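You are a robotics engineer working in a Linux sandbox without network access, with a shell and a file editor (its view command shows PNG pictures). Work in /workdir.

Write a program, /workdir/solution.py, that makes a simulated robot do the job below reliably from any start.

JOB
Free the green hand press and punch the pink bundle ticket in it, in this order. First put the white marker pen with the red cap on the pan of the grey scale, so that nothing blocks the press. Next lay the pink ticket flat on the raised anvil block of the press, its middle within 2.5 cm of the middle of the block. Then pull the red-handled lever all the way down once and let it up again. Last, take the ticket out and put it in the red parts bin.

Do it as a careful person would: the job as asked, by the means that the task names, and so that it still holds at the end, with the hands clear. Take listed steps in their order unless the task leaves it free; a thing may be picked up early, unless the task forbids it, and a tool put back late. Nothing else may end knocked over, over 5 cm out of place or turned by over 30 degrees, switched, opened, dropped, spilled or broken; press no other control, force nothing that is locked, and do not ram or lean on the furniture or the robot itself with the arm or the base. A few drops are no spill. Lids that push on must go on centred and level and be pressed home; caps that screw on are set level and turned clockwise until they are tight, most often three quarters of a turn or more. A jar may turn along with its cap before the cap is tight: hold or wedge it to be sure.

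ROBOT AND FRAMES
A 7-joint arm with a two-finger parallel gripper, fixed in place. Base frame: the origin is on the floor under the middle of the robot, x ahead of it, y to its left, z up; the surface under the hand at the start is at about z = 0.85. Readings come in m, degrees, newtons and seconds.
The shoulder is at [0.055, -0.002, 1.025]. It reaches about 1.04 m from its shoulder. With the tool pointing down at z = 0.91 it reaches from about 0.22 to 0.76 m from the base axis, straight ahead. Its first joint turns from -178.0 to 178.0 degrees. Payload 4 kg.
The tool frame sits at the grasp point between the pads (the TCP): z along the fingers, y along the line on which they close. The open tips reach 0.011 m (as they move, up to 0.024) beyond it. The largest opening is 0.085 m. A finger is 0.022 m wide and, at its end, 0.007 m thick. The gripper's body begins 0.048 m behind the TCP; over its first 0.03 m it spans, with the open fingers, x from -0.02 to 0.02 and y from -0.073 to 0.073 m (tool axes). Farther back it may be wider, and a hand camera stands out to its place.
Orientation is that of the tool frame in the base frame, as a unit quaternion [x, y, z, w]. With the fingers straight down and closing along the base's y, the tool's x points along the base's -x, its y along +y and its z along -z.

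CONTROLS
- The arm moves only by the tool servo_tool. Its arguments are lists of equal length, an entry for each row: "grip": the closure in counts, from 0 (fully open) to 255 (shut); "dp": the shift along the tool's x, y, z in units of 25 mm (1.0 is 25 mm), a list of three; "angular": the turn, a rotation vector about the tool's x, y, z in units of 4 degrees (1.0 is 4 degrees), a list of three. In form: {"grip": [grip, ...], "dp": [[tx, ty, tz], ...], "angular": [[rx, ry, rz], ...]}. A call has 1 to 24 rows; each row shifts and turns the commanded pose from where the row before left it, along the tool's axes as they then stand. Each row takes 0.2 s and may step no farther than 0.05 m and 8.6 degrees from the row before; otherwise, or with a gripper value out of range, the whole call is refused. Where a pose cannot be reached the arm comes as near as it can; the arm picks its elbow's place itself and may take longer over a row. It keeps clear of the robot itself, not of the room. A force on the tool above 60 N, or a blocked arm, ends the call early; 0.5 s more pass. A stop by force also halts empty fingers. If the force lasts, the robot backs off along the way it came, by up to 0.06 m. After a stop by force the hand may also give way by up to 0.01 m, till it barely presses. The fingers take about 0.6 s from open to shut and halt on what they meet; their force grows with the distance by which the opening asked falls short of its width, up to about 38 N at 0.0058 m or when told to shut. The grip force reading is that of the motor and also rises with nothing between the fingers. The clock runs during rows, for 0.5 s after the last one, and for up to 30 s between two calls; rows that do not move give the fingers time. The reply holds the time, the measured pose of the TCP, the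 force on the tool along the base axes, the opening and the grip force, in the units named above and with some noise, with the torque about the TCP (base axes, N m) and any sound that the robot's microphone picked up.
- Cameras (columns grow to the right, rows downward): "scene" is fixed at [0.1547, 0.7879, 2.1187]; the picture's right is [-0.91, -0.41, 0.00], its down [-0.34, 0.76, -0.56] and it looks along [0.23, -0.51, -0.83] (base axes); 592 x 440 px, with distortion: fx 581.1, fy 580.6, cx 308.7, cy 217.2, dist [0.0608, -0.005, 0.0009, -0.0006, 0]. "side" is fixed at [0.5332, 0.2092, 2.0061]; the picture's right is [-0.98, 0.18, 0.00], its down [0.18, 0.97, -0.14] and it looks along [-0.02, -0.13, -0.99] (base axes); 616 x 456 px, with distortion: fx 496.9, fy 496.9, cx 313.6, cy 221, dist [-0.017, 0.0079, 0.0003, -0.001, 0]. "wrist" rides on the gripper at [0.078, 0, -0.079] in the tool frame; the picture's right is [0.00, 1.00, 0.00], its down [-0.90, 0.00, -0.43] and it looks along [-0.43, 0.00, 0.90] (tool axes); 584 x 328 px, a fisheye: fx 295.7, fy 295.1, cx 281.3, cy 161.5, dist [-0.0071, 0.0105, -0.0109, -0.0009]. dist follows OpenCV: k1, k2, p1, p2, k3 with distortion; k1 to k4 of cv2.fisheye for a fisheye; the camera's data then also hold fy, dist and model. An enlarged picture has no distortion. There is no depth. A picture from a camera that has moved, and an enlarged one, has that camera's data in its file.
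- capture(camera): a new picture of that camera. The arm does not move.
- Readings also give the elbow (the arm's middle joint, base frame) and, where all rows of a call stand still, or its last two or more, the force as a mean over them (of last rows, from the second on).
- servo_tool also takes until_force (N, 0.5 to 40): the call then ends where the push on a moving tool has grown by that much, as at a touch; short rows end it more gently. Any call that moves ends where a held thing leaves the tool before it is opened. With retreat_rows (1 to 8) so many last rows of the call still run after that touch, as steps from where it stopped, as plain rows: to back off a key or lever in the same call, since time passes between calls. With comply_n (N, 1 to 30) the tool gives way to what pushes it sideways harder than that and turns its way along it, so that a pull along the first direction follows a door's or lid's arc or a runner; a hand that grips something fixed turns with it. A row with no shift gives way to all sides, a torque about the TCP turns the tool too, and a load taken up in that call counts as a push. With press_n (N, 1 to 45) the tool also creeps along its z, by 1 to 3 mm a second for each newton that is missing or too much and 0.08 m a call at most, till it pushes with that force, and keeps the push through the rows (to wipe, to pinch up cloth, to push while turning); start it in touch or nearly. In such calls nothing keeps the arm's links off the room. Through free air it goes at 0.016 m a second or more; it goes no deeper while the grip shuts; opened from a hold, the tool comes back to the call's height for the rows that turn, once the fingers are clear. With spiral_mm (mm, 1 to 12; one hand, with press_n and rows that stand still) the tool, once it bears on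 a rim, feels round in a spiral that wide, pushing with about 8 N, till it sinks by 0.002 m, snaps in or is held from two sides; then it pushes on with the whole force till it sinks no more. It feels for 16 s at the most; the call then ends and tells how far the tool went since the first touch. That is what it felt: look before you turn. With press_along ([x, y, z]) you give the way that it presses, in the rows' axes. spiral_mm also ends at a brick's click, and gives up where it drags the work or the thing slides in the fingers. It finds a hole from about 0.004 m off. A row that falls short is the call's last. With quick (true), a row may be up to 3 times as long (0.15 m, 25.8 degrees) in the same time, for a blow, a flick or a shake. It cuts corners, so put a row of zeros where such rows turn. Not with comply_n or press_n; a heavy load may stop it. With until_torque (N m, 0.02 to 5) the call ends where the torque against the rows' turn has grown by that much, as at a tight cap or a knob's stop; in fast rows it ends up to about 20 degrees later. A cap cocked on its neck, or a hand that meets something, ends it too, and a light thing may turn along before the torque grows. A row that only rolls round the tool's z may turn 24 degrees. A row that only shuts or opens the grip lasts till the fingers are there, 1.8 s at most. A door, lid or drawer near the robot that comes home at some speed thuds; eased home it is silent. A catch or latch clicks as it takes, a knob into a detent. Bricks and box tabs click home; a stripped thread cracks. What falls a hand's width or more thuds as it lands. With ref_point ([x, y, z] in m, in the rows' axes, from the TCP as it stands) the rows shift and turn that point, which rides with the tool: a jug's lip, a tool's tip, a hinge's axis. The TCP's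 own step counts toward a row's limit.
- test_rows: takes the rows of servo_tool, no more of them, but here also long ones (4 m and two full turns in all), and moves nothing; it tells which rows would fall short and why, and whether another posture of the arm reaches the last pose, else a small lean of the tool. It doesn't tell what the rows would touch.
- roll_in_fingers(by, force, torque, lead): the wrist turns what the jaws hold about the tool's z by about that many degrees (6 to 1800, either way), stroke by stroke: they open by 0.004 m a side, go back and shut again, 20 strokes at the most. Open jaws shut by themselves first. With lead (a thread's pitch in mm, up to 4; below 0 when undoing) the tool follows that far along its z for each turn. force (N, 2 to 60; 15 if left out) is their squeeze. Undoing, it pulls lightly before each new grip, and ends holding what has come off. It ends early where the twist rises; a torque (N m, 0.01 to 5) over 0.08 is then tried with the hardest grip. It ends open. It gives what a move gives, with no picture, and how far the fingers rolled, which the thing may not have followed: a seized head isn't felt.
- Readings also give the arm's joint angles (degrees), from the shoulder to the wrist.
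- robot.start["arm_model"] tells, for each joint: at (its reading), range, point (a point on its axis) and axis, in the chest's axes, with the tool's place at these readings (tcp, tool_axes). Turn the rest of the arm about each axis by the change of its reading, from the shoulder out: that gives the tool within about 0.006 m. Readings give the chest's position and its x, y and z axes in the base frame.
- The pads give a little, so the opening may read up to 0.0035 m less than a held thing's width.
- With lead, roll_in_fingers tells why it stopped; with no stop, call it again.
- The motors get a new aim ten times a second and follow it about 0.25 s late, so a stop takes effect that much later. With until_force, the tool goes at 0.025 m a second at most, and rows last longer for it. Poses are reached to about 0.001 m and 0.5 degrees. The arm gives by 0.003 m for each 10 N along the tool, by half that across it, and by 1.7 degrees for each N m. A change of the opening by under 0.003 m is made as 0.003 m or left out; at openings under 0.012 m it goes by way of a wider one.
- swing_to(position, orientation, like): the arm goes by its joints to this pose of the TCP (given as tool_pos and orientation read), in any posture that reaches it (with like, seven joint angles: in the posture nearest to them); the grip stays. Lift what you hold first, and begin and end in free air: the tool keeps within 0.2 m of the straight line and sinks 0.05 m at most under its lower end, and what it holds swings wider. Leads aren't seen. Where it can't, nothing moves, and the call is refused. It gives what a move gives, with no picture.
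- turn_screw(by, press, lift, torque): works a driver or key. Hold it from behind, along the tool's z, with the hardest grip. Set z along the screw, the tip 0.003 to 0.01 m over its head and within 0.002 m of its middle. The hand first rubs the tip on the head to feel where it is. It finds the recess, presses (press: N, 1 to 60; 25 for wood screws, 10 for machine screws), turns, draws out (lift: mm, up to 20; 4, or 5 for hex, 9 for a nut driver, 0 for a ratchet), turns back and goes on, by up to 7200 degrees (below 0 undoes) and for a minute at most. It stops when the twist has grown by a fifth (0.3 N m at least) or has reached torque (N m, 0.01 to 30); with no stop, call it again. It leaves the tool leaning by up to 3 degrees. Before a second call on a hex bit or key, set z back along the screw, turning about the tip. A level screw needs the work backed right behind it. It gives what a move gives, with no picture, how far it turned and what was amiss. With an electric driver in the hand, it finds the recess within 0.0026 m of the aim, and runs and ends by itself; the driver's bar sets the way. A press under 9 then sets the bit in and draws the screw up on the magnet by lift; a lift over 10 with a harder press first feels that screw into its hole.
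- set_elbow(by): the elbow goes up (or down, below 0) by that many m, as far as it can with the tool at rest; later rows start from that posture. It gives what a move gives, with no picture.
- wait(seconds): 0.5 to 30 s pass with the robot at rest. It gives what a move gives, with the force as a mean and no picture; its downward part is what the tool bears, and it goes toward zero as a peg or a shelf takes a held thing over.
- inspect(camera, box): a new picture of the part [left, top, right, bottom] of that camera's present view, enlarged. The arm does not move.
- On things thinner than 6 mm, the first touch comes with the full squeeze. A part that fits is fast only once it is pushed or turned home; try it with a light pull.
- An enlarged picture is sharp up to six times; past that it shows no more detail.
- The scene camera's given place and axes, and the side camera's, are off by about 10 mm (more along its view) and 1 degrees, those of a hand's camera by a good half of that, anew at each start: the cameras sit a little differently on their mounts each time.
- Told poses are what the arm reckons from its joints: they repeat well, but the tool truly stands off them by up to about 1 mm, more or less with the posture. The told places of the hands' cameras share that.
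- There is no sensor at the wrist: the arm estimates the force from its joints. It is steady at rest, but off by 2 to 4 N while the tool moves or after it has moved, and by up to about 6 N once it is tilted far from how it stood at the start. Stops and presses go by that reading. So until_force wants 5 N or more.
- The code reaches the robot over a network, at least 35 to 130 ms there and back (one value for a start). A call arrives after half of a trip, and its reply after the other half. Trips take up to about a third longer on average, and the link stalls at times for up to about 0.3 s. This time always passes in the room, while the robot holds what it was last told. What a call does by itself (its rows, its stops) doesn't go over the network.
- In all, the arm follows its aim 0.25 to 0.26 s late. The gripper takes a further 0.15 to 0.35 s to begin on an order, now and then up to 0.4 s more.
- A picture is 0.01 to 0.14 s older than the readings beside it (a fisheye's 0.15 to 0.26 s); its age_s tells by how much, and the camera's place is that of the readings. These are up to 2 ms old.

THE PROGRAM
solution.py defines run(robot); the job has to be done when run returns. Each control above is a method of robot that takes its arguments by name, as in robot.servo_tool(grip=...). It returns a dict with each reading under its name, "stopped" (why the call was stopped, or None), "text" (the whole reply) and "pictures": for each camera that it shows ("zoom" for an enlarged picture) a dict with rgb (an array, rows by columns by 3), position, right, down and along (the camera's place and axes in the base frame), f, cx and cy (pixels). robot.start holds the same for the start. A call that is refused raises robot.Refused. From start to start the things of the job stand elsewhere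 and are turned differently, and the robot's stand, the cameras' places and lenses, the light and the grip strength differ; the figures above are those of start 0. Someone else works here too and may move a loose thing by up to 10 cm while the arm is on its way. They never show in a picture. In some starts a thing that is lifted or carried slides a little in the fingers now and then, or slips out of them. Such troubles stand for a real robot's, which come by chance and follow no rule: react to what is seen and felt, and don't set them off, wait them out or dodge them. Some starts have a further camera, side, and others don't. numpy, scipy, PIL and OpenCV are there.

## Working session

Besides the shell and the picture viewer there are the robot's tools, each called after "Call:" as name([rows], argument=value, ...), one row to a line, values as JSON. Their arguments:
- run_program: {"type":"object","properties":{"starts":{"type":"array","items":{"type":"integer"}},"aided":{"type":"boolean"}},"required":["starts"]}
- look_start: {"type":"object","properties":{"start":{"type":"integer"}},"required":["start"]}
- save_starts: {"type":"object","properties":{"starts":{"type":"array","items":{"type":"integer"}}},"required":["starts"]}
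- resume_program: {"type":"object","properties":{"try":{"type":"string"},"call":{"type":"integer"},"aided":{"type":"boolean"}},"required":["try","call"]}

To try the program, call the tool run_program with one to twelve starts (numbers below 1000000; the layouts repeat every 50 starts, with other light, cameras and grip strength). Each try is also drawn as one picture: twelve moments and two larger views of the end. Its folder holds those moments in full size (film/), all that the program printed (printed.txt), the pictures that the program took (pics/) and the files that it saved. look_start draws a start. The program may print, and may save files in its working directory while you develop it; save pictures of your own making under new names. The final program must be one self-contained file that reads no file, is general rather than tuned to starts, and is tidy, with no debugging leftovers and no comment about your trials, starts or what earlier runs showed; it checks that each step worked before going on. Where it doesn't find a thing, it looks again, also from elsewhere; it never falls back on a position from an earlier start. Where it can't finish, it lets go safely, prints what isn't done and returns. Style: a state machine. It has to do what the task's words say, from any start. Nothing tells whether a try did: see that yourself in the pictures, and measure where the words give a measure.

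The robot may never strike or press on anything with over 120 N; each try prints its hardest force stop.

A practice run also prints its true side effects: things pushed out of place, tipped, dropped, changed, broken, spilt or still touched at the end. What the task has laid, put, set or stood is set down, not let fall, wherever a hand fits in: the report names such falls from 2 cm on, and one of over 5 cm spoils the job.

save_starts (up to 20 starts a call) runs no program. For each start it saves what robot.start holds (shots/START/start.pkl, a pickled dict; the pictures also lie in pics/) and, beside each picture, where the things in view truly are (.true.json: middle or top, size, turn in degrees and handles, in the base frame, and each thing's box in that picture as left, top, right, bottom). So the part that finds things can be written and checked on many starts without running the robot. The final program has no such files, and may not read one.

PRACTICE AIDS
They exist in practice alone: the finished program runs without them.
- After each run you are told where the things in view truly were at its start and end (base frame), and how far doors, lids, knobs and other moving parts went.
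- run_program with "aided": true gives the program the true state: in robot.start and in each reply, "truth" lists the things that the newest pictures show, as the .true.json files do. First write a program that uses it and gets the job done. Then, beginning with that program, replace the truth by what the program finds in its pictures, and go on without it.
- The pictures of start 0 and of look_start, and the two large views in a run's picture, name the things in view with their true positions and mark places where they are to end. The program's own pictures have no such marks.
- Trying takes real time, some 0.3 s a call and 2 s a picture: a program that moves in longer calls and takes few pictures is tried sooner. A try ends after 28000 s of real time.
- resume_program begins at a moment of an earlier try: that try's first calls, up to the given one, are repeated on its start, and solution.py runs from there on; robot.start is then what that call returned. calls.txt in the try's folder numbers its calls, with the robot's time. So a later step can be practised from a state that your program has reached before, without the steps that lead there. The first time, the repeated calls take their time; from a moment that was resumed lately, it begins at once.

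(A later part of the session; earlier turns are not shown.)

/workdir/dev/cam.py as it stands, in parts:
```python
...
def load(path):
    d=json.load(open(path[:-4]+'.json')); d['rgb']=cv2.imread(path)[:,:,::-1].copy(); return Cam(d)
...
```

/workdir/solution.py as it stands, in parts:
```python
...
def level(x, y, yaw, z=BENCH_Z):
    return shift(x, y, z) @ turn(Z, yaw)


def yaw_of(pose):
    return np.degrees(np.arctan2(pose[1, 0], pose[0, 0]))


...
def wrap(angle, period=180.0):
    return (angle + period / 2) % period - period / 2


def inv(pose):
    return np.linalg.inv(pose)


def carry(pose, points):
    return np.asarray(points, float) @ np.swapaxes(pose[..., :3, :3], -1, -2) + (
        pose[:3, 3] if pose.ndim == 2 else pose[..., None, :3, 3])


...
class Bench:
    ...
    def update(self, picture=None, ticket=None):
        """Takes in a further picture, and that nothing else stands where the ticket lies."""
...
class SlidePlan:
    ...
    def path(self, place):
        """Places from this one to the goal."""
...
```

```bash
cd /workdir; sed -n '1,20p;85,135p;286,320p' runs/028_start62/log.txt; cat runs/028_start62/printed.txt; ls runs/028_start62/pics | tail -30
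```

```text
STATE find_press call 0 t 0.0
  pic 2 #3 scene t 0.9 
   find press shown 1.0 matched 0.896  cpu 0.4
   find bin shown 1.0 matched 0.814 at [  70 -404    0] yaw 180 tilt 0 cpu 0.4
STATE survey call 2 t 0.9
   begin 10 11 of 18 q [ 62  50   4  28  15 112 140] cpu 0.4
  pic 11 #13 wrist t 24.0 
   find press shown 1.0 matched 0.785 at [ 3 -6  0] yaw 0 tilt 0 cpu 0.1
   begin 17 17 of 18 q [ 20  23   1  74  -8  72 -93] cpu 0.4
  pic 18 #21 wrist t 41.1 
   begin 20 4 of 18 q [  70    6   -9  117   53   68 -138] cpu 0.3
  pic 21 #25 wrist t 46.1 
   fit press shown 0.967 matched 0.739 at [-2  1  0] yaw 1 tilt 0
   correction [ 1.3 -2.5 -5.8] [-0.  -0.  -0.3]
   bench left 0.121 front -0.335
   find pen shown 1.0 matched 0.676 at [-19   1  56] yaw -179 tilt 13 cpu 1.1
   find scale shown 1.0 matched 0.992 at [-166 -361    0] yaw 0 tilt 0 cpu 0.2
   begin 23 3 of 104 q [ 12  24   0  59  21  82 -57] cpu 0.2
  pic 24 #29 wrist t 53.3 
   find bin shown 0.982 matched 0.83 at [  71 -413    0] yaw 0 tilt 0 cpu 0.1
STATE bin_ticket call 129 t 238.8
   carried [-111 -101  183] [-100 -187  261] q [59 22  6 82 54 93 73]
   carried [ -51 -205  248] [   7 -235  254] q [42 25 12 69 34 88 34]
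   stop 132 the held thing left the tool; the commanded pose is now the measured one
   sound 132 heard: thud
TROUBLE bin_ticket what the hand held slipped out of the fingers
STATE recover call 132 t 248.5
STATE find_ticket call 133 t 250.0
   begin 135 4 of 104 q [ 12  18   0  85   6  52 -15] cpu 0.2
  pic 136 #155 wrist t 254.3 
   find ticket shown 1.0 matched 0.923 at [  65 -270   22] yaw 109 tilt 37 cpu 0.3
   begin 137 44 of 96 q [ -3  26  -4  68 -12  68   0] cpu 0.2
  pic 138 #158 wrist t 256.2 
   find ticket shown 1.0 matched 0.947 at [  65 -269   12] yaw 109 tilt 39 cpu 0.1
STATE free_ticket call 138 t 256.2
   plan cpu 1.4
   begin 140 13 of 624 q [21 56  4 38 16 82 10] cpu 0.6
   go [ 150 -255   39] [ 149 -256   -3] lean 20
   touch 144 True left 4.2 F [-0.6 -2.4  1.4]
   go [ 150 -254    1] [  92 -276    1] lean 20
   touch 145 False left 1.3 F [ 0.3 -2.8  0.2]
STATE find_ticket call 147 t 276.2
   begin 149 4 of 104 q [ 18  18   5  82   6  55 -16] cpu 0.2
  pic 150 #171 wrist t 280.2 
   find ticket shown 1.0 matched 0.912 at [  16 -293   -4] yaw 101 tilt 1 cpu 0.1
   fit ticket shown 1.0 matched 0.912 at [  17 -293    1] yaw 101 tilt 0
STATE free_ticket call 150 t 280.2
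   plan cpu 1.3
   begin 152 104 of 364 q [ 16  33   2  78  -2  69 -14] cpu 0.4
   go [ -25 -240   41] [ -25 -241   -3] lean 0
   touch 156 True left 44.3 F [-1.  -1.7 -0.3]
   go [ -25 -241   41] [ -18 -265   41] lean 0
   touch 157 False left 1.7 F [-0.8 -0.4 -0.8]
STATE find_ticket call 159 t 294.4
   begin 161 4 of 104 q [ 16  12   4  93   5  50 -14] cpu 0.2
  pic 162 #184 wrist t 297.8 
   find ticket shown 1.0 matched 0.922 at [  17 -292   -2] yaw 101 tilt 1 cpu 0.1
   fit ticket shown 1.0 matched 0.922 at [  17 -293    1] yaw 101 tilt 0
STATE free_ticket call 162 t 297.8
   plan cpu 1.2
   begin 165 3 of 208 q [14 31 -2 82  1 67 73] cpu 0.4
   go [ -41 -243   38] [ -41 -243   -3] lean 0
   touch 167 False left 2.4 F [-1.9 -2.2  4.8]
   go [ -41 -243   -1] [ -36 -269   -1] lean 0
   touch 168 False left 0.7 F [-2.4  0.   1.6]
STATE find_ticket call 169 t 316.3
   begin 171 6 of 104 q [-13  36 -10  57 -20  91  96] cpu 0.2
  pic 172 #195 wrist t 320.0 
   find ticket shown 1.0 matched 0.755 at [  17 -313   -3] yaw 95 tilt 1 cpu 0.8
   fit ticket shown 1.0 matched 0.755 at [  17 -313    1] yaw 95 tilt 0
STATE free_ticket call 172 t 320.0
   begin 297 4 of 104 q [ 9 11  1 94  4 50 -9] cpu 0.2
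  pic 298 #336 wrist t 567.2 
   find ticket shown 1.0 matched 0.706 at [  19 -326   -2] yaw 97 tilt 2 cpu 0.8
   fit ticket shown 1.0 matched 0.706 at [  19 -325    1] yaw 97 tilt 0
STATE free_ticket call 298 t 567.2
   plan cpu 1.5
   begin 300 13 of 52 q [22 41  0 67 21 70  1] cpu 0.2
   go [  60 -261   39] [  59 -261   -3] lean 20
   sound 302 heard: click
   touch 302 True left 15.2 F [-0.5 -3.8  0.8]
   go [  60 -261   12] [  63 -287   12] lean 20
   touch 303 False left 0.6 F [-1.  -2.3 -0.2]
STATE find_ticket call 304 t 582.0
   begin 307 4 of 104 q [ 9 11  1 94  4 50 -9] cpu 0.4
  pic 308 #347 wrist t 587.3 
   find ticket shown 1.0 matched 0.673 at [  16 -339   41] yaw 98 tilt 30 cpu 0.7
STATE find_pen call 308 t 587.3
   begin 310 4 of 104 q [  7 -13   2 113   3  55  -6] cpu 0.2
  pic 311 #351 wrist t 591.2 
   find pen shown 1.0 matched 0.972 at [-150 -364   24] yaw 135 tilt 5 cpu 1.2
   find scale shown 1.0 matched 0.968 at [-164 -363    0] yaw 0 tilt 0 cpu 0.2
END t 591.2 calls 311 cpu 71 True True True
BIN_TICKET: what the hand held slipped out of the fingers
243_wrist.json
243_wrist.png
253_wrist.json
253_wrist.png
256_wrist.json
256_wrist.png
265_wrist.json
265_wrist.png
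275_wrist.json
275_wrist.png
286_wrist.json
286_wrist.png
297_wrist.json
297_wrist.png
308_wrist.json
308_wrist.png
318_wrist.json
318_wrist.png
320_wrist.json
320_wrist.png
332_wrist.json
332_wrist.png
334_wrist.json
334_wrist.png
344_wrist.json
344_wrist.png
354_wrist.json
354_wrist.png
357_wrist.json
357_wrist.png
```

View /workdir/runs/028_start62/film.png

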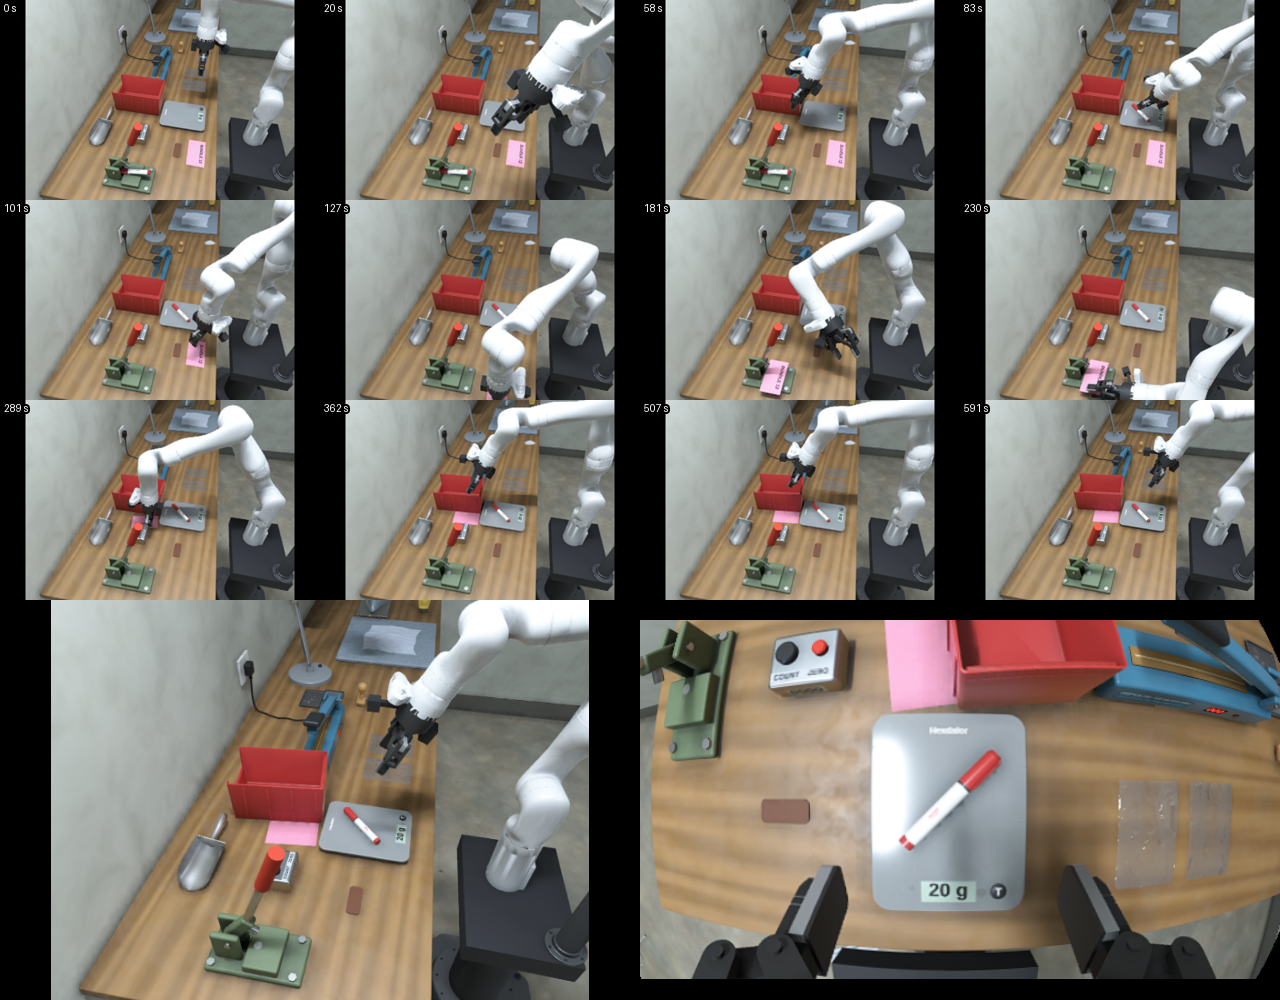

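```bash
cd /workdir; ls runs/028_start62/pics/*.png | head -40; head -c 1500 runs/028_start62/shots.txt; echo; cat dev/mock.py | head -80; cat dev/lib.py | head -60; cat dev/res56.py
```

```text
runs/028_start62/pics/000_scene.png
runs/028_start62/pics/000_side.png
runs/028_start62/pics/000_wrist.png
runs/028_start62/pics/002_scene.png
runs/028_start62/pics/014_wrist.png
runs/028_start62/pics/024_wrist.png
runs/028_start62/pics/028_wrist.png
runs/028_start62/pics/032_wrist.png
runs/028_start62/pics/037_wrist.png
runs/028_start62/pics/047_wrist.png
runs/028_start62/pics/053_wrist.png
runs/028_start62/pics/056_scene.png
runs/028_start62/pics/058_wrist.png
runs/028_start62/pics/068_wrist.png
runs/028_start62/pics/078_wrist.png
runs/028_start62/pics/088_wrist.png
runs/028_start62/pics/097_wrist.png
runs/028_start62/pics/103_wrist.png
runs/028_start62/pics/122_wrist.png
runs/028_start62/pics/147_wrist.png
runs/028_start62/pics/152_wrist.png
runs/028_start62/pics/167_wrist.png
runs/028_start62/pics/169_wrist.png
runs/028_start62/pics/183_wrist.png
runs/028_start62/pics/196_wrist.png
runs/028_start62/pics/207_wrist.png
runs/028_start62/pics/218_wrist.png
runs/028_start62/pics/230_wrist.png
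runs/028_start62/pics/243_wrist.png
runs/028_start62/pics/253_wrist.png
runs/028_start62/pics/256_wrist.png
runs/028_start62/pics/265_wrist.png
runs/028_start62/pics/275_wrist.png
runs/028_start62/pics/286_wrist.png
runs/028_start62/pics/297_wrist.png
runs/028_start62/pics/308_wrist.png
runs/028_start62/pics/318_wrist.png
runs/028_start62/pics/320_wrist.png
runs/028_start62/pics/332_wrist.png
runs/028_start62/pics/334_wrist.png
{"idx": 3, "cam": "scene", "state": "find_press", "tool": [[-1.0, 0.0, 0.0, 0.3732], [0.0, 0.999998, -0.002, -0.0301], [-0.0, -0.002, -0.999998, 1.1295], [0.0, 0.0, 0.0, 1.0]], "w": 0.0852, "load": null, "corr": [[1.0, 0.0, 0.0, 0.0], [0.0, 1.0, 0.0, 0.0], [0.0, 0.0, 1.0, 0.0], [0.0, 0.0, 0.0, 1.0]], "press": null, "true": {"press": null, "scale": null, "bin": null, "ticket": null, "pen": null}, "tilt": {"marker pen": null, "bundle ticket": null}}
{"idx": 13, "cam": "wrist", "state": "survey", "tool": [[-0.959947, -0.235873, 0.151211, 0.414], [-0.27192, 0.9144, -0.299888, 0.4588], [-0.067531, -0.328994, -0.941914, 1.0683], [0.0, 0.0, 0.0, 1.0]], "w": 0.0852, "load": null, "corr": [[1.0, 0.0, 0.0, 0.0], [0.0, 1.0, 0.0, 0.0], [0.0, 0.0, 1.0, 0.0], [0.0, 0.0, 0.0, 1.0]], "press": [[0.999903, 0.013947, 0.0, 0.591113], [-0.013947, 0.999903, 0.0, 0.386049], [0.0, 0.0, 1.0, 0.85], [0.0, 0.0, 0.0, 1.0]], "true": {"press": null, "scale": null, "bin": null, "ticket": null, "pen": null}, "tilt": {"marker pen": null, "bundle ticket": null}}
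{"idx": 21, "cam": "wrist", "state": "survey", "tool": [[0.27061, -0.953022, 0.136089, 0.5504], [-0.952566, -0.244628, 0.18104, 0.2171], [-0.139243, -0.178624, -0.974015, 1.0711], [0.0, 0.0, 0.0, 1.0]], "w": 0.0852, "load": null, "corr": [[1.0, 0.0, 0.0, 0.0], [0.0, 1.0, 0.0, 0.0], [0.0, 0.0, 1.0, 0.0], [0.0, 0.0, 0.0, 1.0]], "press": [[0.999943, 0.010651, 0.0, 0.593561], [-0.010651, 0.999943, 0.0, 0.380414], [0.0, 0.0, 1.0, 0.85], [0.0, 0.0, 0.0, 1.0
"""kinematic mock: python3 dev/mock.py starts... (needs truth build in /tmp/soltruth.py)"""
import sys,pickle,json,io,contextlib,time,copy
sys.path.insert(0,'/tmp')
from soltruth import *
import soltruth as S
class Mock:
    mock=True
    class Refused(Exception): pass
    def __init__(s,n):
        s.start=pickle.load(open(f'/workdir/shots/{n}/start.pkl','rb'))
        s.th={t['name']:t for c in ['scene','side','wrist'] for t in json.load(open(f'/workdir/shots/{n}/pics/000_{c}.true.json'))['things']}
        s.start['truth']=list(s.th.values()); s.k=Kinematics(s.start); s.q=np.array(s.start['joint angles']); s.aim=s.k.forward(s.q[None])[0][0]; s.w=0.085; s.t=0; s.calls=0; s.pics=0; s.minm=99; s.swings=0
        a=s.th['snap press anvil']; s.press=level(*a['top'][:2],a['yaw']+90); s.hold=None
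        k=s.th['marker pen']; s.pen=level(*k['centre'][:2],k['yaw'],k['centre'][2])@turn(Y,k['tilt'])
        k=s.th['bundle ticket']; s.tk=level(*k['centre'][:2],k['yaw']+90,k['centre'][2])
    def reply(s,stop=None):
        T=s.k.forward(s.q[None])[0][0]; s.calls+=1
        if s.hold in('pen','tk'): setattr(s,s.hold,T@s.rel)
        s.minm=min(s.minm,s.k.margin(s.q))
        if s.k.margin(s.q)<4 and s.calls>1: print('LOWMARGIN',np.round(s.q))
        return dict(tool_pos=T[:3,3].tolist(),orientation=Rotation.from_matrix(T[:3,:3]).as_quat().tolist(),wrist_force=[0,0,0],grip_width=s.w,stopped=stop,text='',t=round(s.t,1),**{'joint angles':s.q.tolist()})
    def servo_tool(s,grip,dp,angular,until_force=None,press_n=None,press_along=None):
        T0=s.aim.copy(); stop=None
        if until_force and s.hold!='lever': dp=dp[:int(len(dp)*0.55)+1]; stop='force'
        for g,d,a in zip(grip,dp,angular):
            assert np.linalg.norm(d)<=2 and np.linalg.norm(a)<=2.15 and 0<=g<=255,(d,a,g)
            s.aim=s.aim@shift(np.array(d)*0.025)@turn(np.array(a),4); s.q=s.k.solve(s.aim[None],s.q[None],5)[0][0]; s.t+=0.2
            w=0.085*(1-g/255); p=s.aim[:3,3]
            if w<0.001 and not s.hold and np.abs(dp).max()<1e-6:
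                if s.w<0.001: pass
                elif np.linalg.norm(p-s.pen[:3,3])<0.05: s.hold='pen'
                elif np.linalg.norm(p-s.tk[:3,3])<0.08: s.hold='tk'
                else: s.hold='lever'
                if s.hold=='tk': s.tk=s.tk@shift(.038,0,0)@turn(Y,15)@shift(-.038,0,0)
                if s.hold in('pen','tk'): s.rel=inv(s.aim)@getattr(s,s.hold)
            if s.hold and w>0.025:
                if s.hold=='tk': s.tk=level(*s.tk[:2,3],yaw_of(s.tk),s.tk[2,3]-0.0098)
                s.hold=None
            s.w={None:w,'pen':0.0165,'tk':0.0023,'lever':0.027}[s.hold]
        if press_n:
            m=inv(s.tk)@s.aim@inv(T0)@s.tk; d=s.tk[:3,:3].T@(carry(s.aim,0.024*Z)-carry(T0,0.024*Z)); s.tk=s.tk@level(0.87*d[0],0.72*d[1],0.55*yaw_of(m)*(s.w>0.01),0)
        s.t+=0.5; return s.reply(stop)
    def swing_to(s,position,orientation,like):
        s.t+=0.7+0.063*np.abs(s.q-like).max(); s.q=np.array(like); s.aim=s.k.forward(s.q[None])[0][0]; s.swings+=1; return s.reply()
    def capture(s,camera):
        s.pics+=1; th=copy.deepcopy(s.th); p=s.pen if s.pen[2,0]<=0 else s.pen@turn(Z,180)
        th['marker pen'].update(centre=p[:3,3].tolist(),yaw=yaw_of(p),tilt=round(-np.degrees(np.arcsin(p[2,0]))))
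        th['bundle ticket'].update(centre=s.tk[:3,3].tolist(),yaw=yaw_of(s.tk)-90)
        return dict(truth=list(th.values()),stopped=None)
if __name__=='__main__':
  v='-v' in sys.argv
  for n in [int(a) for a in sys.argv[1:] if a!='-v']:
    m=Mock(n); f=io.StringIO(); t=time.time()
    with contextlib.redirect_stdout(sys.stdout if v else f): run(m)
    out=f.getvalue().split('\n'); bad=[l for l in out if l.split(':')[0] in State.__members__ or 'not done' in l or 'LOWM' in l]
    print(n,'t %.0f calls %d swings %d pics %d drags %d margin %.0f cpu %.0f'%(m.t,m.calls,m.swings,m.pics,sum(l.startswith('touch') for l in out),m.minm,time.time()-t),bad[:3],len(bad),flush=True)
import numpy as np, cv2, pickle, time
from scipy.spatial.transform import Rotation as Rot
def unit(v):
    v=np.asarray(v,float); return v/np.linalg.norm(v)
class Arm:
    def __init__(s,robot):
        s.r=robot; s.last=robot.start; s.grip=0; s.n=0
    @property
    def p(s): return np.array(s.last['tool_pos'],float)
    @property
    def R(s): return Rot.from_quat(s.last['orientation']).as_matrix()
    def rows(s,poses,step=0.045,ang=8.0):
        p,R=s.p,s.R; dp=[];an=[]
        for p1,R1 in poses:
            p1=np.asarray(p1,float); R1=R if R1 is None else R1
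            rv=Rot.from_matrix(R.T@R1).as_rotvec()
            n=max(1,int(np.ceil(max(np.linalg.norm(p1-p)/step,np.degrees(np.linalg.norm(rv))/ang))))
            d=(p1-p)/n
            for i in range(n):
                dp.append((R.T@d/0.025).tolist()); an.append((np.degrees(rv)/n/4).tolist())
                R=R@Rot.from_rotvec(rv/n).as_matrix()
            p=p1
        return dp,an
    def path(s,poses,step=0.045,ang=8.0,grip=None,**kw):
        if grip is not None: s.grip=grip
        dp,an=s.rows(poses,step,ang)
        for i in range(0,len(dp),24):
            s.last=s.r.servo_tool(grip=[s.grip]*len(dp[i:i+24]),dp=dp[i:i+24],angular=an[i:i+24],**kw)
            if s.last['stopped']: break
        s.log('move',poses[-1][0]); return s.last
    def move(s,p,R=None,**kw): return s.path([(p,R)],**kw)
    def setgrip(s,g,n=1):
        s.grip=g; s.last=s.r.servo_tool(grip=[g]*n,dp=[[0,0,0]]*n,angular=[[0,0,0]]*n); s.log('grip'); return s.last
    def swing(s,p,R,like=None):
        kw={} if like is None else {'like':list(map(float,like))}
        s.last=s.r.swing_to(position=list(map(float,p)),orientation=Rot.from_matrix(R).as_quat().tolist(),**kw); s.log('swing',p); return s.last
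    def log(s,w,p=None):
        l=s.last
        print(w,'t',l['t'],'p',l['tool_pos'],'err',None if p is None else np.round((s.p-p)*1000,1),'F',l['wrist_force'],'w',l['grip_width'],'ff',l['finger_force'],'q',l['joint angles'],'STOP '+str(l['stopped']) if l['stopped'] else '', [k for k in l['text'].split('\n') if 'sound' in k.lower() or 'heard' in k.lower()] or '')
def frame(z,x):
    z=unit(z); x=np.asarray(x,float); x=unit(x-z*(x@z)); return np.column_stack([x,np.cross(z,x),z])
def truth(rep,name):
    t=rep.get('truth')
    t=t['things'] if isinstance(t,dict) else t
    for k in t or []:
        if k['name']==name: return k
np.set_printoptions(precision=3, suppress=True, linewidth=200)
def run(robot):
    j = Job.__new__(Job); j.arm = arm = Arm(robot); arm.opening = 0.0
    j.press = level(0.54039, 0.331011, 0.05)
    j.bench = type('B', (), dict(left=0.121, front=-0.335))()
    j.bin = j.press @ level(0.182, -0.516, 71, 0)
    j.in_hand = inv(frame((PINCH_DEPTH - fingertip(0) - TICKET_HALF[0], TICKET_HALF[1] - 0.006, 0), X, -Y))
    j.held = TICKET; j.way_out = []
    arm.load = np.column_stack([carry(j.in_hand, TICKET_BALLS[:, :3]), TICKET_BALLS[:, 3]])
    print('start', arm.joints, arm.pose[:3, 3]); print(arm.chain.limits.T)
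    sw = Arm._swing; rt = Arm._route
    def swing(s, q):
        a = s.joints
        way = s.chain.forward(np.linspace(a, q, 11))[0][:, :3, 3]
        dev = np.linalg.norm(np.cross(way - way[0], unit(way[-1] - way[0])), axis=1).max()
        info = 'to %s at %s dev %.3f sink %.3f' % (q.round(), way[-1], dev, min(way[[0, -1], 2]) - way[:, 2].min())
        try: sw(s, q); print('ok ', info, 'miss', (s.joints - q).round())
        except robot.Refused as e:
            print('REF', info, 'from', a.round())
            for share in (0.75, 0.5, 0.25):
                try:
                    sw(s, a + share * (q - a)); print('  share', share, 'ok miss', (s.joints - a - share * (q - a)).round()); break
                except robot.Refused: print('  share', share, 'refused')
            raise
    def route(s, goal, room):
        r = rt(s, goal, room); print('route', [v.round() for v in r]); return r
    Arm._swing = swing; Arm._route = route
    Job.confirm = lambda *a: 1 / 0
    Arm.follow = lambda *a, **k: None
    try: j.bin_ticket()
    except (Trouble, ZeroDivisionError) as e: print('end', e)
```

```bash
cd /workdir; grep -l "slipped\|deliberate" runs/*/log.txt | while read f; do echo "$f: $(grep -c 'STATE free_ticket' $f) frees, $(grep -c 'STATE slide_ticket' $f) slides, $(grep -c 'TROUBLE' $f) troubles; $(tail -1 $f)"; done; ls shots | head -60 | tr '\n' ' '
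```

```text
runs/012_start23/log.txt: 0 frees, 0 slides, 13 troubles; STATE GIVE_UP
runs/014_start2/log.txt: 0 frees, 3 slides, 2 troubles; END t 391.1 calls 201 cpu 23 True True True
runs/015_start14/log.txt: 2 frees, 4 slides, 3 troubles; END t 660.3 calls 414 cpu 31 True True True
runs/015_start15/log.txt: 20 frees, 3 slides, 3 troubles; END t 849.1 calls 499 cpu 47 True True False
runs/015_start16/log.txt: 24 frees, 1 slides, 21 troubles; END t 438.4 calls 278 cpu 37 True False False
runs/015_start17/log.txt: 10 frees, 4 slides, 3 troubles; END t 850.5 calls 545 cpu 36 True True True
runs/015_start18/log.txt: 24 frees, 1 slides, 1 troubles; END t 695.2 calls 413 cpu 43 True False False
runs/015_start19/log.txt: 20 frees, 3 slides, 3 troubles; END t 877.1 calls 528 cpu 48 True True False
runs/016_start14/log.txt: 10 frees, 2 slides, 9 troubles; END t 417.9 calls 243 cpu 42 True True False
runs/016_start15/log.txt: 1 frees, 5 slides, 4 troubles; END t 601.0 calls 345 cpu 29 True True True
runs/016_start16/log.txt: 10 frees, 2 slides, 9 troubles; END t 400.6 calls 233 cpu 38 True True False
runs/016_start17/log.txt: 3 frees, 4 slides, 3 troubles; END t 630.8 calls 375 cpu 30 True True True
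runs/016_start18/log.txt: 3 frees, 4 slides, 3 troubles; END t 824.6 calls 524 cpu 38 True True True
runs/016_start19/log.txt: 1 frees, 4 slides, 3 troubles; END t 623.4 calls 378 cpu 28 True True True
runs/020_start14/log.txt: 0 frees, 4 slides, 3 troubles; END t 587.1 calls 382 cpu 25 True True True
runs/020_start16/log.txt: 3 frees, 5 slides, 5 troubles; END t 844.7 calls 551 cpu 35 True True True
runs/020_start20/log.txt: 6 frees, 4 slides, 3 troubles; END t 1010.4 calls 678 cpu 44 True True True
runs/020_start21/log.txt: 1 frees, 3 slides, 3 troubles; END t 636.3 calls 383 cpu 28 True True True
runs/020_start22/log.txt: 5 frees, 4 slides, 3 troubles; END t 756.8 calls 449 cpu 37 True True True
runs/020_start23/log.txt: 26 frees, 4 slides, 3 troubles; END t 1262.2 calls 678 cpu 112 True True True
runs/020_start24/log.txt: 8 frees, 4 slides, 3 troubles; END t 713.0 calls 364 cpu 40 True True True
runs/020_start25/log.txt: 8 frees, 2 slides, 9 troubles; END t 413.8 calls 234 cpu 35 True True False
runs/022_start1/log.txt: 0 frees, 0 slides, 3 troubles; END t 147.1 calls 92 cpu 13 True False False
runs/022_start16/log.txt: 0 frees, 0 slides, 3 troubles; END t 149.5 calls 93 cpu 13 True False False
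runs/022_start23/log.txt: 0 frees, 0 slides, 4 troubles; END t 189.3 calls 112 cpu 16 True False False
runs/022_start27/log.txt: 0 frees, 0 slides, 7 troubles; END t 195.5 calls 123 cpu 22 False False False
runs/022_start38/log.txt: 0 frees, 0 slides, 6 troubles; END t 215.2 calls 137 cpu 20 True False False
runs/022_start39/log.txt: 0 frees, 0 slides, 3 troubles; END t 127.7 calls 71 cpu 16 True False False
runs/023_start12/log.txt: 0 frees, 0 slides, 3 troubles; END t 164.9 calls 94 cpu 16 True False False
runs/023_start23/log.txt: 0 frees, 0 slides, 2 troubles; END t 157.1 calls 85 cpu 18 True False False
runs/023_start27/log.txt: 0 frees, 0 slides, 4 troubles; END t 177.4 calls 106 cpu 18 True False False
runs/023_start38/log.txt: 0 frees, 0 slides, 3 troubles; END t 160.3 calls 92 cpu 16 True False False
runs/023_start39/log.txt: 0 frees, 0 slides, 4 troubles; END t 183.9 calls 108 cpu 19 True False False
runs/023_start5/log.txt: 0 frees, 0 slides, 5 troubles; END t 191.0 calls 121 cpu 17 True False False
runs/025_start55/log.txt: 0 frees, 1 slides, 1 troubles; END t 246.2 calls 133 cpu 14 True True True
runs/025_start56/log.txt: 2 frees, 3 slides, 7 troubles; END t 438.0 calls 264 cpu 26 True True False
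runs/028_start62/log.txt: 16 frees, 1 slides, 1 troubles; END t 591.2 calls 311 cpu 71 True True True
0 1 10 11 12 13 14 15 16 17 18 19 2 20 21 22 23 24 25 26 27 28 29 3 30 31 32 33 34 35 36 37 38 39 4 5 6 7 8 9 
```

```bash
cd /workdir; for f in runs/014_start2 runs/016_start1[4-9] runs/020_start* runs/025_start5[56]; do echo "== $f"; grep -n "find bin" $f/log.txt | tail -1 | cut -c1-110; awk '/TROUBLE/{print "  " $0} /STATE free_ticket/{fr++} /find ticket/{last=$0} /STATE slide_ticket|STATE free_ticket/{ match(last,/at \[[^]]*\] yaw [-0-9]* tilt [0-9]*/); printf "   %s %s\n", ($2=="free_ticket"?"F":"S"), substr(last,RSTART+3,RLENGTH-3)}' $f/log.txt | awk '{printf "%s;", $0} END{print ""}' | sed 's/  */ /g; s/TROUBLE [a-z_]* deliberate;//g' | cut -c1-1100; done
```

```text
== runs/014_start2
20:   find bin shown 0.965 matched 0.809 at [  70 -413    0] yaw -0 tilt 0 ERR [-1.5 -2.5  0.   0. ] cpu 0.1
 S [-295 -5 -1] yaw -180 tilt 1; TROUBLE pinch_ticket the fingers did not get the ticket; S [-153 47 1] yaw 180 tilt 1; TROUBLE bin_ticket what the hand held slipped out of the fingers; S [-153 6 1] yaw 173 tilt 1;
== runs/016_start14
20:   find bin shown 0.939 matched 0.85 at [  70 -414    0] yaw 0 tilt 0 ERR [-0.3 -2.5  0.   0.2] cpu 0.1
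 S [-220 -53 0] yaw 0 tilt 1; TROUBLE deliberate drop at -66; S [-141 36 1] yaw 0 tilt 1; TROUBLE deliberate drop at [ -63.3 -301.9] 0.15 56; F [ -54 -302 14] yaw -75 tilt 15; F [ -14 -301 11] yaw 93 tilt 11; F [ -6 -297 14] yaw 95 tilt 9; F [ 8 -298 -1] yaw 93 tilt 1; TROUBLE free_ticket the ticket is hemmed in; F [ 8 -297 3] yaw 92 tilt 3; TROUBLE free_ticket the ticket is hemmed in; F [ 8 -295 4] yaw 92 tilt 2; TROUBLE free_ticket the ticket is hemmed in; F [ 8 -295 0] yaw -87 tilt 1; TROUBLE free_ticket the ticket is hemmed in; F [ 8 -296 2] yaw 93 tilt 1; TROUBLE free_ticket the ticket is hemmed in; F [ 8 -294 4] yaw 93 tilt 3; TROUBLE free_ticket the ticket is hemmed in; F [ 8 -296 0] yaw 93 tilt 1; TROUBLE free_ticket the ticket is hemmed in;
== runs/016_start15
20:   find bin shown 1.0 matched 0.798 at [ 203 -499    0] yaw -87 tilt 0 ERR [1.4 1.1 0.  0.1] cpu 0.1
 S [-142 -22 -4] yaw -180 tilt 2; TROUBLE deliberate drop at -48; S [-145 33 -5] yaw 165 tilt 1; TROUBLE pinch_ticket the fingers did not get the ticket; S [-200 61 1] yaw -176 tilt 3; TROUBLE deliberate drop at [-52.6 -71.2] 0.14 60; S [-114 -87 -4] yaw 42 tilt 1; TROUBLE deliberate drop at [-180.2 -158.5] 0.14 39; F [-154 -108 -3] yaw 122 tilt 3; S [-188 -89 -3] yaw 144 tilt 3;
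== runs/016_start16
20:   find bin shown 0.868 matched 0.778 at [ 190 -553    0] yaw 84 tilt 0 ERR [-1.8 -1.1  0.   0.2] cpu 0.1
 S [-190 70 4] yaw -180 tilt 4; TROUBLE deliberate drop at -113; F [-117 10 11] yaw 169 tilt 20; F [-126 14 10] yaw 170 tilt 15; S [-134 19 -2] yaw 177 tilt 1; TROUBLE deliberate drop at [ -54.8 -259.5] 0.16 66; F [ -33 -300 13] yaw -145 tilt 17; F [ -22 -286 9] yaw -139 tilt 18; TROUBLE free_ticket the ticket is hemmed in; F [ -21 -286 23] yaw 42 tilt 17; TROUBLE free_ticket the ticket is hemmed in; F [ -22 -287 25] yaw 42 tilt 14; TROUBLE free_ticket the ticket is hemmed in; F [ -21 -288 12] yaw -139 tilt 17; TROUBLE free_ticket the ticket is hemmed in; F [ -22 -286 29] yaw 42 tilt 16; TROUBLE free_ticket the ticket is hemmed in; F [ -21 -288 2] yaw -139 tilt 19; TROUBLE free_ticket the ticket is hemmed in; F [ -21 -287 7] yaw -139 tilt 18; TROUBLE free_ticket the ticket is hemmed in;
== runs/016_start17
20:   find bin shown 0.904 matched 0.835 at [  70 -414    0] yaw 0 tilt 0 ERR [-2.9 -3.   0.   0.2] cpu 0.1
 S [-301 -44 -4] yaw -0 tilt 2; TROUBLE deliberate drop at -106; F [-110 17 11] yaw -0 tilt 20; S [-130 81 2] yaw 172 tilt 3; TROUBLE deliberate drop at [ 6.9 -167. ] 0.13 31; S [ -57 -168 -1] yaw -1 tilt 1; TROUBLE deliberate drop at [-131.4 -193.4] 0.14 61; F [-145 -181 3] yaw 7 tilt 3; F [-109 -142 -2] yaw 54 tilt 2; S [ -95 -114 -2] yaw 53 tilt 1;
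== runs/016_start18
21:   find bin shown 0.877 matched 0.84 at [  69 -414    0] yaw -0 tilt 0 ERR [-1.6 -3.8  0.   0.3] cpu 0.1
 S [-298 73 5] yaw 0 tilt 2; TROUBLE deliberate drop at -106; F [-110 22 12] yaw 2 tilt 21; S [-127 82 -1] yaw 166 tilt 2; TROUBLE deliberate drop at [-162.8 -328.7] 0.14 56; F [-169 -320 24] yaw -80 tilt 11; F [-153 -250 5] yaw 90 tilt 18; S [-154 -235 -1] yaw 90 tilt 3; TROUBLE deliberate drop at [ -29.1 -177.7] 0.12 42; S [ -59 -138 -2] yaw 133 tilt 3;
== runs/016_start19
20:   find bin shown 0.954 matched 0.899 at [ 199 -581    0] yaw 99 tilt 0 ERR [-2.2 -0.7  0.   0.4] cpu 0.1
 S [-108 -126 1] yaw 0 tilt 1; TROUBLE deliberate drop at -45; S [-146 39 -2] yaw 164 tilt 2; TROUBLE deliberate drop at [-97.7 -71.8] 0.12 34; F [-107 -47 9] yaw -4 tilt 23; S [-154 -33 -1] yaw 169 tilt 1; TROUBLE deliberate drop at [ -38.1 -171.4] 0.14 70; S [ -62 -168 -3] yaw -1 tilt 1;
== runs/020_start14
20:   find bin shown 0.93 matched 0.821 at [  71 -413    0] yaw 0 tilt 0 ERR [-0.9 -2.4  0.   0.1] cpu 0.1
 S [-219 -53 0] yaw 0 tilt 1; TROUBLE deliberate drop at -65; S [-146 31 -1] yaw -3 tilt 1; TROUBLE deliberate drop at [ -24.6 -187.5] 0.16 40; S [ -61 -139 2] yaw 171 tilt 1; TROUBLE deliberate drop at [ -33.1 -216.3] 0.17 60; S [ -81 -156 1] yaw 139 tilt 2;
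== runs/020_start16
20:   find bin shown 0.886 matched 0.752 at [ 192 -551    0] yaw 84 tilt 0 ERR [-1.  -2.2  0.  -0. ] cpu 0.1
 S [-192 71 1] yaw 180 tilt 4; TROUBLE deliberate drop at -65; F [-141 36 -8] yaw -179 tilt 3; S [-150 83 2] yaw 9 tilt 3; TROUBLE pinch_ticket what the hand held slipped out of the fingers; S [-139 11 -3] yaw 173 tilt 1; TROUBLE deliberate drop at [-175.7 -282.6] 0.11 68; F [-185 -259 6] yaw 110 tilt 14; TROUBLE free_ticket the ticket is hemmed in; F [-186 -258 18] yaw 110 tilt 15; S [-257 -230 -2] yaw -96 tilt 1; TROUBLE deliberate drop at [ -42.1 -175.5] 0.12 41; S [ -80 -157 -2] yaw 135 tilt 3;
== runs/020_start20
20:   find bin shown 0.851 matched 0.845 at [  52 -414    0] yaw -180 tilt 0 ERR [-19.2  -3.9   0.    0.4] cpu
 S [ -94 -112 2] yaw 0 tilt 4; TROUBLE deliberate drop at -118; F [-110 15 7] yaw -2 tilt 21; S [-134 44 0] yaw 1 tilt 2; TROUBLE deliberate drop at [-145. -290.1] 0.15 44; F [-136 -260 13] yaw -62 tilt 13; F [-141 -236 10] yaw 102 tilt 10; S [-215 -230 -3] yaw 84 tilt 2; TROUBLE deliberate drop at [ -53.9 -263.6] 0.15 56; F [ -45 -269 30] yaw 106 tilt 14; F [ -76 -275 27] yaw 106 tilt 10; F [ -87 -249 9] yaw -91 tilt 17; S [ -85 -234 -1] yaw 88 tilt 1;
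== runs/020_start21
20:   find bin shown 1.0 matched 0.833 at [ 118 -444    0] yaw 4 tilt 0 ERR [-1.5 -0.4  0.   0.5] cpu 0.1
 S [-201 -18 0] yaw 0 tilt 1; TROUBLE deliberate drop at -50; TROUBLE deliberate drop at [ -8.9 -193.8] 0.12 23; F [ -70 -216 22] yaw 91 tilt 21; S [ -84 -195 -5] yaw 90 tilt 2; TROUBLE deliberate drop at [-86.4 -53.2] 0.16 29; S [-137 -6 -3] yaw 1 tilt 2;
== runs/020_start22
20:   find bin shown 1.0 matched 0.64 at [ 173 -500    0] yaw -91 tilt 0 ERR [ 1.9  1.1  0.  -0.2] cpu 0.1
 S [-163 -12 6] yaw 0 tilt 3; TROUBLE deliberate drop at -88; F [-113 29 15] yaw -2 tilt 23; S [-206 -1 -3] yaw 1 tilt 1; TROUBLE deliberate drop at [-151.4 -284.9] 0.13 31; F [-152 -279 19] yaw -67 tilt 3; F [-118 -222 11] yaw 148 tilt 10; F [-110 -204 8] yaw 150 tilt 7; F [-110 -202 7] yaw 150 tilt 7; S [-109 -201 0] yaw 152 tilt 3; TROUBLE deliberate drop at [ 7.2 -206.1] 0.13 53; S [ -60 -204 -2] yaw 1 tilt 4;
== runs/020_start23
24:   find bin shown 0.956 matched 0.826 at [  59 -393    0] yaw -94 tilt 0 ERR [0.2 0.4 0.  0.4] cpu 0.1
 S [-235 -80 -2] yaw -180 tilt 2; TROUBLE deliberate drop at -120; F [-123 13 8] yaw 175 tilt 15; F [-145 75 2] yaw 179 tilt 5; S [-177 75 2] yaw 179 tilt 4; TROUBLE deliberate drop at [-166.2 -322.5] 0.14 56; F [-169 -323 27] yaw 99 tilt 13; F [-184 -318 29] yaw 96 tilt 16; F [-183 -319 30] yaw 96 tilt 12; F [-257 -280 18] yaw 95 tilt 5; F [-257 -279 20] yaw 95 tilt 4; F [-257 -279 17] yaw 95 tilt 4; F [-257 -278 21] yaw 95 tilt 4; F [-257 -279 19] yaw 95 tilt 4; F [-257 -278 22] yaw 95 tilt 4; F [-257 -279 17] yaw 95 tilt 4; F [-257 -279 17] yaw 95 tilt 4; F [-257 -279 18] yaw 95 tilt 4; F [-257 -279 20] yaw 95 tilt 5; F [-257 -279 19] yaw 95 tilt 5; F [-257 -279 20] yaw 95 tilt 5; F [-256 -280 19] yaw 95 tilt 4; F [-257 -280 17] yaw 95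 tilt 4; F [-257 -279 19] yaw 95 tilt 3; F [-257 -279 19] yaw 95 tilt 4; F [-257 -279 18] yaw 95 tilt 4; F [-257 -279 19] yaw 95 tilt 4; F [-257 -279 19] yaw 95 tilt 4; F [-257 -279 18] yaw 95 tilt 4; F [-252 -260 10] yaw 89 tilt 15; S [-271 -238 1] yaw 91 tilt 3; TROUBLE deliberate drop at [ -4.9 -183.5] 0.15 42; S [ -62 -178 -3] yaw 173 tilt 2;
== runs/020_start24
20:   find bin shown 0.956 matched 0.835 at [  69 -413    0] yaw 0 tilt 0 ERR [-0.7 -2.7  0.   0.4] cpu 0.1
 S [-175 49 0] yaw 0 tilt 2; TROUBLE deliberate drop at -118; F [-116 15 11] yaw 170 tilt 20; F [-122 18 7] yaw 174 tilt 15; S [-132 22 -2] yaw 1 tilt 1; TROUBLE deliberate drop at [-176.4 -178.8] 0.13 49; F [-156 -174 2] yaw 97 tilt 1; F [-181 -142 1] yaw 157 tilt 4; F [-164 -65 0] yaw 151 tilt 4; S [-187 -49 -1] yaw 146 tilt 1; TROUBLE deliberate drop at [-148.7 -314.6] 0.13 70; F [-162 -311 27] yaw 24 tilt 15; F [-188 -239 15] yaw 25 tilt 13; F [-206 -207 5] yaw 27 tilt 6; S [-240 -202 0] yaw 8 tilt 2;
== runs/020_start25
20:   find bin shown 0.93 matched 0.83 at [ 135 -434    0] yaw 2 tilt 0 ERR [-1.5 -3.5  0.   0.2] cpu 0.1
 S [-220 -114 -1] yaw 0 tilt 2; TROUBLE deliberate drop at -109; F [-108 22 6] yaw 174 tilt 22; S [-136 -50 -3] yaw -1 tilt 1; TROUBLE deliberate drop at [-172.3 -295.6] 0.12 40; F [-169 -284 18] yaw 122 tilt 1; TROUBLE free_ticket the ticket is hemmed in; F [-168 -283 15] yaw 121 tilt 2; TROUBLE free_ticket the ticket is hemmed in; F [-168 -283 20] yaw 121 tilt 2; TROUBLE free_ticket the ticket is hemmed in; F [-168 -282 21] yaw 121 tilt 3; TROUBLE free_ticket the ticket is hemmed in; F [-167 -282 21] yaw 122 tilt 4; TROUBLE free_ticket the ticket is hemmed in; F [-168 -283 18] yaw 122 tilt 2; TROUBLE free_ticket the ticket is hemmed in; F [-169 -284 17] yaw -58 tilt 5; TROUBLE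 free_ticket the ticket is hemmed in;
== runs/025_start55
20:   find bin shown 1.0 matched 0.798 at [ 112 -438    0] yaw -1 tilt 0 cpu 0.1
 S [-147 21 -4] yaw 0 tilt 1; TROUBLE bin_ticket what the hand held slipped out of the fingers;
== runs/025_start56
22:   find bin shown 0.86 matched 0.827 at [ 182 -516    0] yaw 71 tilt 0 cpu 0.1
 S [-288 -159 0] yaw 0 tilt 2; TROUBLE pinch_ticket the fingers did not get the ticket; S [-212 26 -1] yaw -0 tilt 4; TROUBLE bin_ticket what the hand held slipped out of the fingers; F [-133 -46 10] yaw 163 tilt 9; F [-140 -43 4] yaw 166 tilt 8; S [-146 -27 -2] yaw -3 tilt 2; TROUBLE bin_ticket the arm would not swing there; TROUBLE bin_ticket the arm would not swing there; TROUBLE bin_ticket the arm would not swing there; TROUBLE bin_ticket the arm would not swing there; TROUBLE give_up the arm would not swing there;
```

```bash
cd /workdir; cat > /tmp/lay.py <<'E'
import json,sys,numpy as np,runpy
S=runpy.run_path('/workdir/solution.py'); globals().update({k:S[k] for k in ('level','carry','inv','yaw_of','wrap')})
for n in range(40):
    th={t['name']:t for c in ['scene','side','wrist'] for f in [f'/workdir/shots/{n}/pics/000_{c}.true.json'] if __import__('os').path.exists(f) for t in json.load(open(f))['things']}
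    a=th['snap press anvil']; P=level(*a['top'][:2],a['yaw']+90)
    if n==12:
        for k,t in th.items(): print(k,{q:t[q] for q in t if q not in('name','box')})
    o=[]
    for k in th:
        if any(w in k for w in ('bin','scoop','tally counter','counter')):
            t=th[k]; c=t.get('centre',t.get('top')); p=carry(inv(P),np.array(c))
            o.append('%s (%d,%d) %d'%(k.split()[-1],p[0]*1000,p[1]*1000,wrap(t['yaw']-yaw_of(P),360)))
    print(n,'sh',np.round(carry(inv(P),np.array([0.055,0,1.025]))[:2]*1000).astype(int),*o)
E
python3 /tmp/lay.py
```

```text
0 sh [-536 -330] bin (72,-410) 90 counter (15,-200) -90
1 sh [-486 -380] bin (71,-410) 90 counter (15,-200) -90
2 sh [-552 -291] bin (71,-409) 90
3 sh [-486 -380] bin (198,-587) 176 counter (15,-200) -90
4 sh [-486 -430] bin (71,-410) 90 counter (15,-199) -90
5 sh [-486 -330] bin (108,-437) 89 counter (15,-200) -90
6 sh [-486 -330] bin (180,-513) 161 counter (15,-200) -90
7 sh [-491 -375] bin (72,-410) 90
8 sh [-491 -375] bin (72,-410) 90
9 sh [-536 -430] bin (72,-410) 90 counter (15,-199) -90
10 sh [-486 -380] bin (71,-410) 90 counter (15,-200) -90
11 sh [-486 -330] bin (166,-588) -5 counter (15,-200) -90 scoop (194,-220) -90
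marker pen {'centre': [0.573, 0.379, 0.907], 'size': [0.135, 0.02, 0.018], 'yaw': 1.0, 'tilt': 13, 'foot_top_z': [0.884, 0.931]}
bench scale pan {'top': [0.444, 0.02, 0.868], 'size': [0.146, 0.14], 'yaw': -90.0}
bundle ticket {'centre': [0.343, 0.218, 0.851], 'size': [0.127, 0.076, 0.002], 'yaw': 90.0, 'tilt': 0, 'foot_top_z': [0.85, 0.852]}
snap press anvil {'top': [0.591, 0.38, 0.89], 'size': [0.08, 0.036], 'yaw': -90.0}
snap press lever {'centre': [0.582, 0.38, 1.046], 'handles': [[0.546, 0.38, 1.143]], 'moves': 'turns', 'axis': [0.0, -1.0, 0.0], 'pivot': [0.636, 0.38, 0.925], 'now': -55.0, 'shut_open': [-55.0, 0.0]}
packed bin {'centre': [0.663, -0.03, 0.912], 'size': [0.15, 0.235, 0.125], 'yaw': 90.0, 'tilt': 0, 'foot_top_z': [0.85, 0.975], 'handles': [[0.777, -0.03, 0.915]]}
bench scale tare button {'centre': [0.34, -0.035, 0.869], 'handles': [[0.34, -0.035, 0.871]], 'moves': 'slides', 'axis': [0.0, 0.0, -1.0], 'now': -0.0, 'shut_open': [0.0, 0.002]}
bench scale {'centre': [0.426, 0.02, 0.859], 'size': [0.17, 0.22, 0.018], 'yaw': -90.0, 'tilt': 0, 'foot_top_z': [0.85, 0.868]}
poly bag {'centre': [0.399, -0.365, 0.85], 'corners': [[0.466, -0.315, 0.85], [0.326, -0.315, 0.85], [0.326, -0.415, 0.851], [0.466, -0.415, 0.85]], 'top_z': 0.852, 'own_corners': [[0.326, -0.315, 0.85], [0.326, -0.415, 0.851], [0.466, -0.415, 0.85], [0.466, -0.315, 0.85]], 'lies_open': 1.0}
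sealer arm {'centre': [0.606, -0.286, 0.985], 'handles': [[0.606, -0.198, 1.036]], 'moves': 'turns', 'axis': [-1.0, 0.0, 0.0], 'pivot': [0.606, -0.455, 0.935], 'now': -16.0, 'shut_open': [-16.0, 0.0]}
leather tab {'centre': [0.426, 0.22, 0.852], 'size': [0.07, 0.03, 0.003], 'yaw': -90.0, 'tilt': 0, 'foot_top_z': [0.85, 0.853]}
zero key {'centre': [0.612, 0.156, 0.897], 'handles': [[0.612, 0.156, 0.902]], 'moves': 'slides', 'axis': [0.0, 0.0, -1.0], 'now': -0.0, 'shut_open': [0.0, 0.005]}
count key {'centre': [0.612, 0.199, 0.897], 'handles': [[0.612, 0.199, 0.902]], 'moves': 'slides', 'axis': [0.0, 0.0, -1.0], 'now': -0.0, 'shut_open': [0.0, 0.005]}
tally counter {'centre': [0.606, 0.18, 0.871], 'size': [0.09, 0.07, 0.042], 'yaw': -90.0, 'tilt': 0, 'foot_top_z': [0.85, 0.892]}
bag sealer {'centre': [0.606, -0.32, 0.9], 'size': [0.32, 0.08, 0.1], 'yaw': -90.0, 'tilt': 0, 'foot_top_z': [0.85, 0.95]}
12 sh [-536 -380] bin (72,-410) 90 counter (15,-200) -90
13 sh [-536 -430] bin (72,-410) 90 counter (15,-199) -90
14 sh [-486 -380] bin (71,-410) 90 counter (15,-200) -90
15 sh [-502 -291] bin (204,-498) 3 counter (14,-200) -90
16 sh [-541 -525] bin (189,-550) 174
17 sh [-486 -380] bin (71,-410) 90 counter (15,-200) -90
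18 sh [-486 -330] bin (71,-410) 90 counter (15,-200) -90
19 sh [-486 -480] bin (194,-579) -172 counter (15,-199) -90
20 sh [-486 -330] bin (71,-410) 90 counter (15,-200) -90
21 sh [-536 -330] bin (118,-443) 93 counter (15,-200) -90
22 sh [-536 -380] bin (172,-498) -1 counter (15,-200) -90
23 sh [-491 -375] bin (59,-390) -4
24 sh [-536 -330] bin (72,-410) 90 counter (15,-200) -90
25 sh [-486 -430] bin (135,-433) 92 counter (15,-199) -90
26 sh [-486 -380] bin (190,-469) 90 counter (15,-200) -90
27 sh [-552 -391] bin (71,-410) 90 counter (14,-200) -90
28 sh [-486 -430] bin (205,-548) -4 counter (15,-199) -90
29 sh [-486 -480] bin (71,-410) 90 counter (15,-199) -90
30 sh [-536 -330] bin (72,-410) 90 counter (15,-200) -90
31 sh [-486 -380] bin (71,-410) 90 counter (15,-200) -90
32 sh [-486 -380] bin (71,-410) 90 counter (15,-200) -90
33 sh [-502 -341] bin (72,-410) 90 counter (14,-200) -90
34 sh [-486 -380] bin (164,-482) 8 counter (15,-200) -90
35 sh [-552 -291] bin (90,-441) 89
36 sh [-486 -480] bin (71,-410) 90 counter (15,-199) -90
37 sh [-486 -380] bin (152,-476) -4 counter (15,-200) -90
38 sh [-552 -291] bin (159,-561) -175
39 sh [-486 -330] bin (71,-410) 90 counter (15,-200) -90
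```

```bash
cd /workdir; cat > /tmp/v.py <<'E'
import cv2,numpy as np
def mp(n):
    m=cv2.imread(f'runs/028_start62/map{n}.png')
    # rows: u from 0.4 down to -0.5 ; cols: v from .35 to -.9
    m=m[40:380,90:450]; m=cv2.resize(m,None,fx=1.8,fy=1.8,interpolation=cv2.INTER_NEAREST)
    P=lambda u,v:(int(((0.348-v)/0.002-90)*1.8),int(((0.398-u)/0.002-40)*1.8))
    def R(u0,u1,v0,v1,c): cv2.rectangle(m,P(u0,v0),P(u1,v1),c,1)
    R(-.02,.05,-.155,-.245,(0,0,255));R(-.046,.188,-.335,-.485,(0,0,255));R(-.275,-.055,-.275,-.445,(0,0,255));R(-.095,.095,-.05,.05,(0,255,0))
    R(-.046,.08,-.255,-.331,(255,0,255))
    return m
a=mp(150); b=cv2.imread('runs/028_start62/pics/183_wrist.png'); c=cv2.imread('runs/028_start62/pics/169_wrist.png')
r=np.vstack([c,b]); r=cv2.resize(r,(int(r.shape[1]*a.shape[0]/r.shape[0]),a.shape[0]))
cv2.imwrite('/tmp/v.png',np.hstack([a,r]))
E
python3 /tmp/v.py
```

```text
(no output)
```

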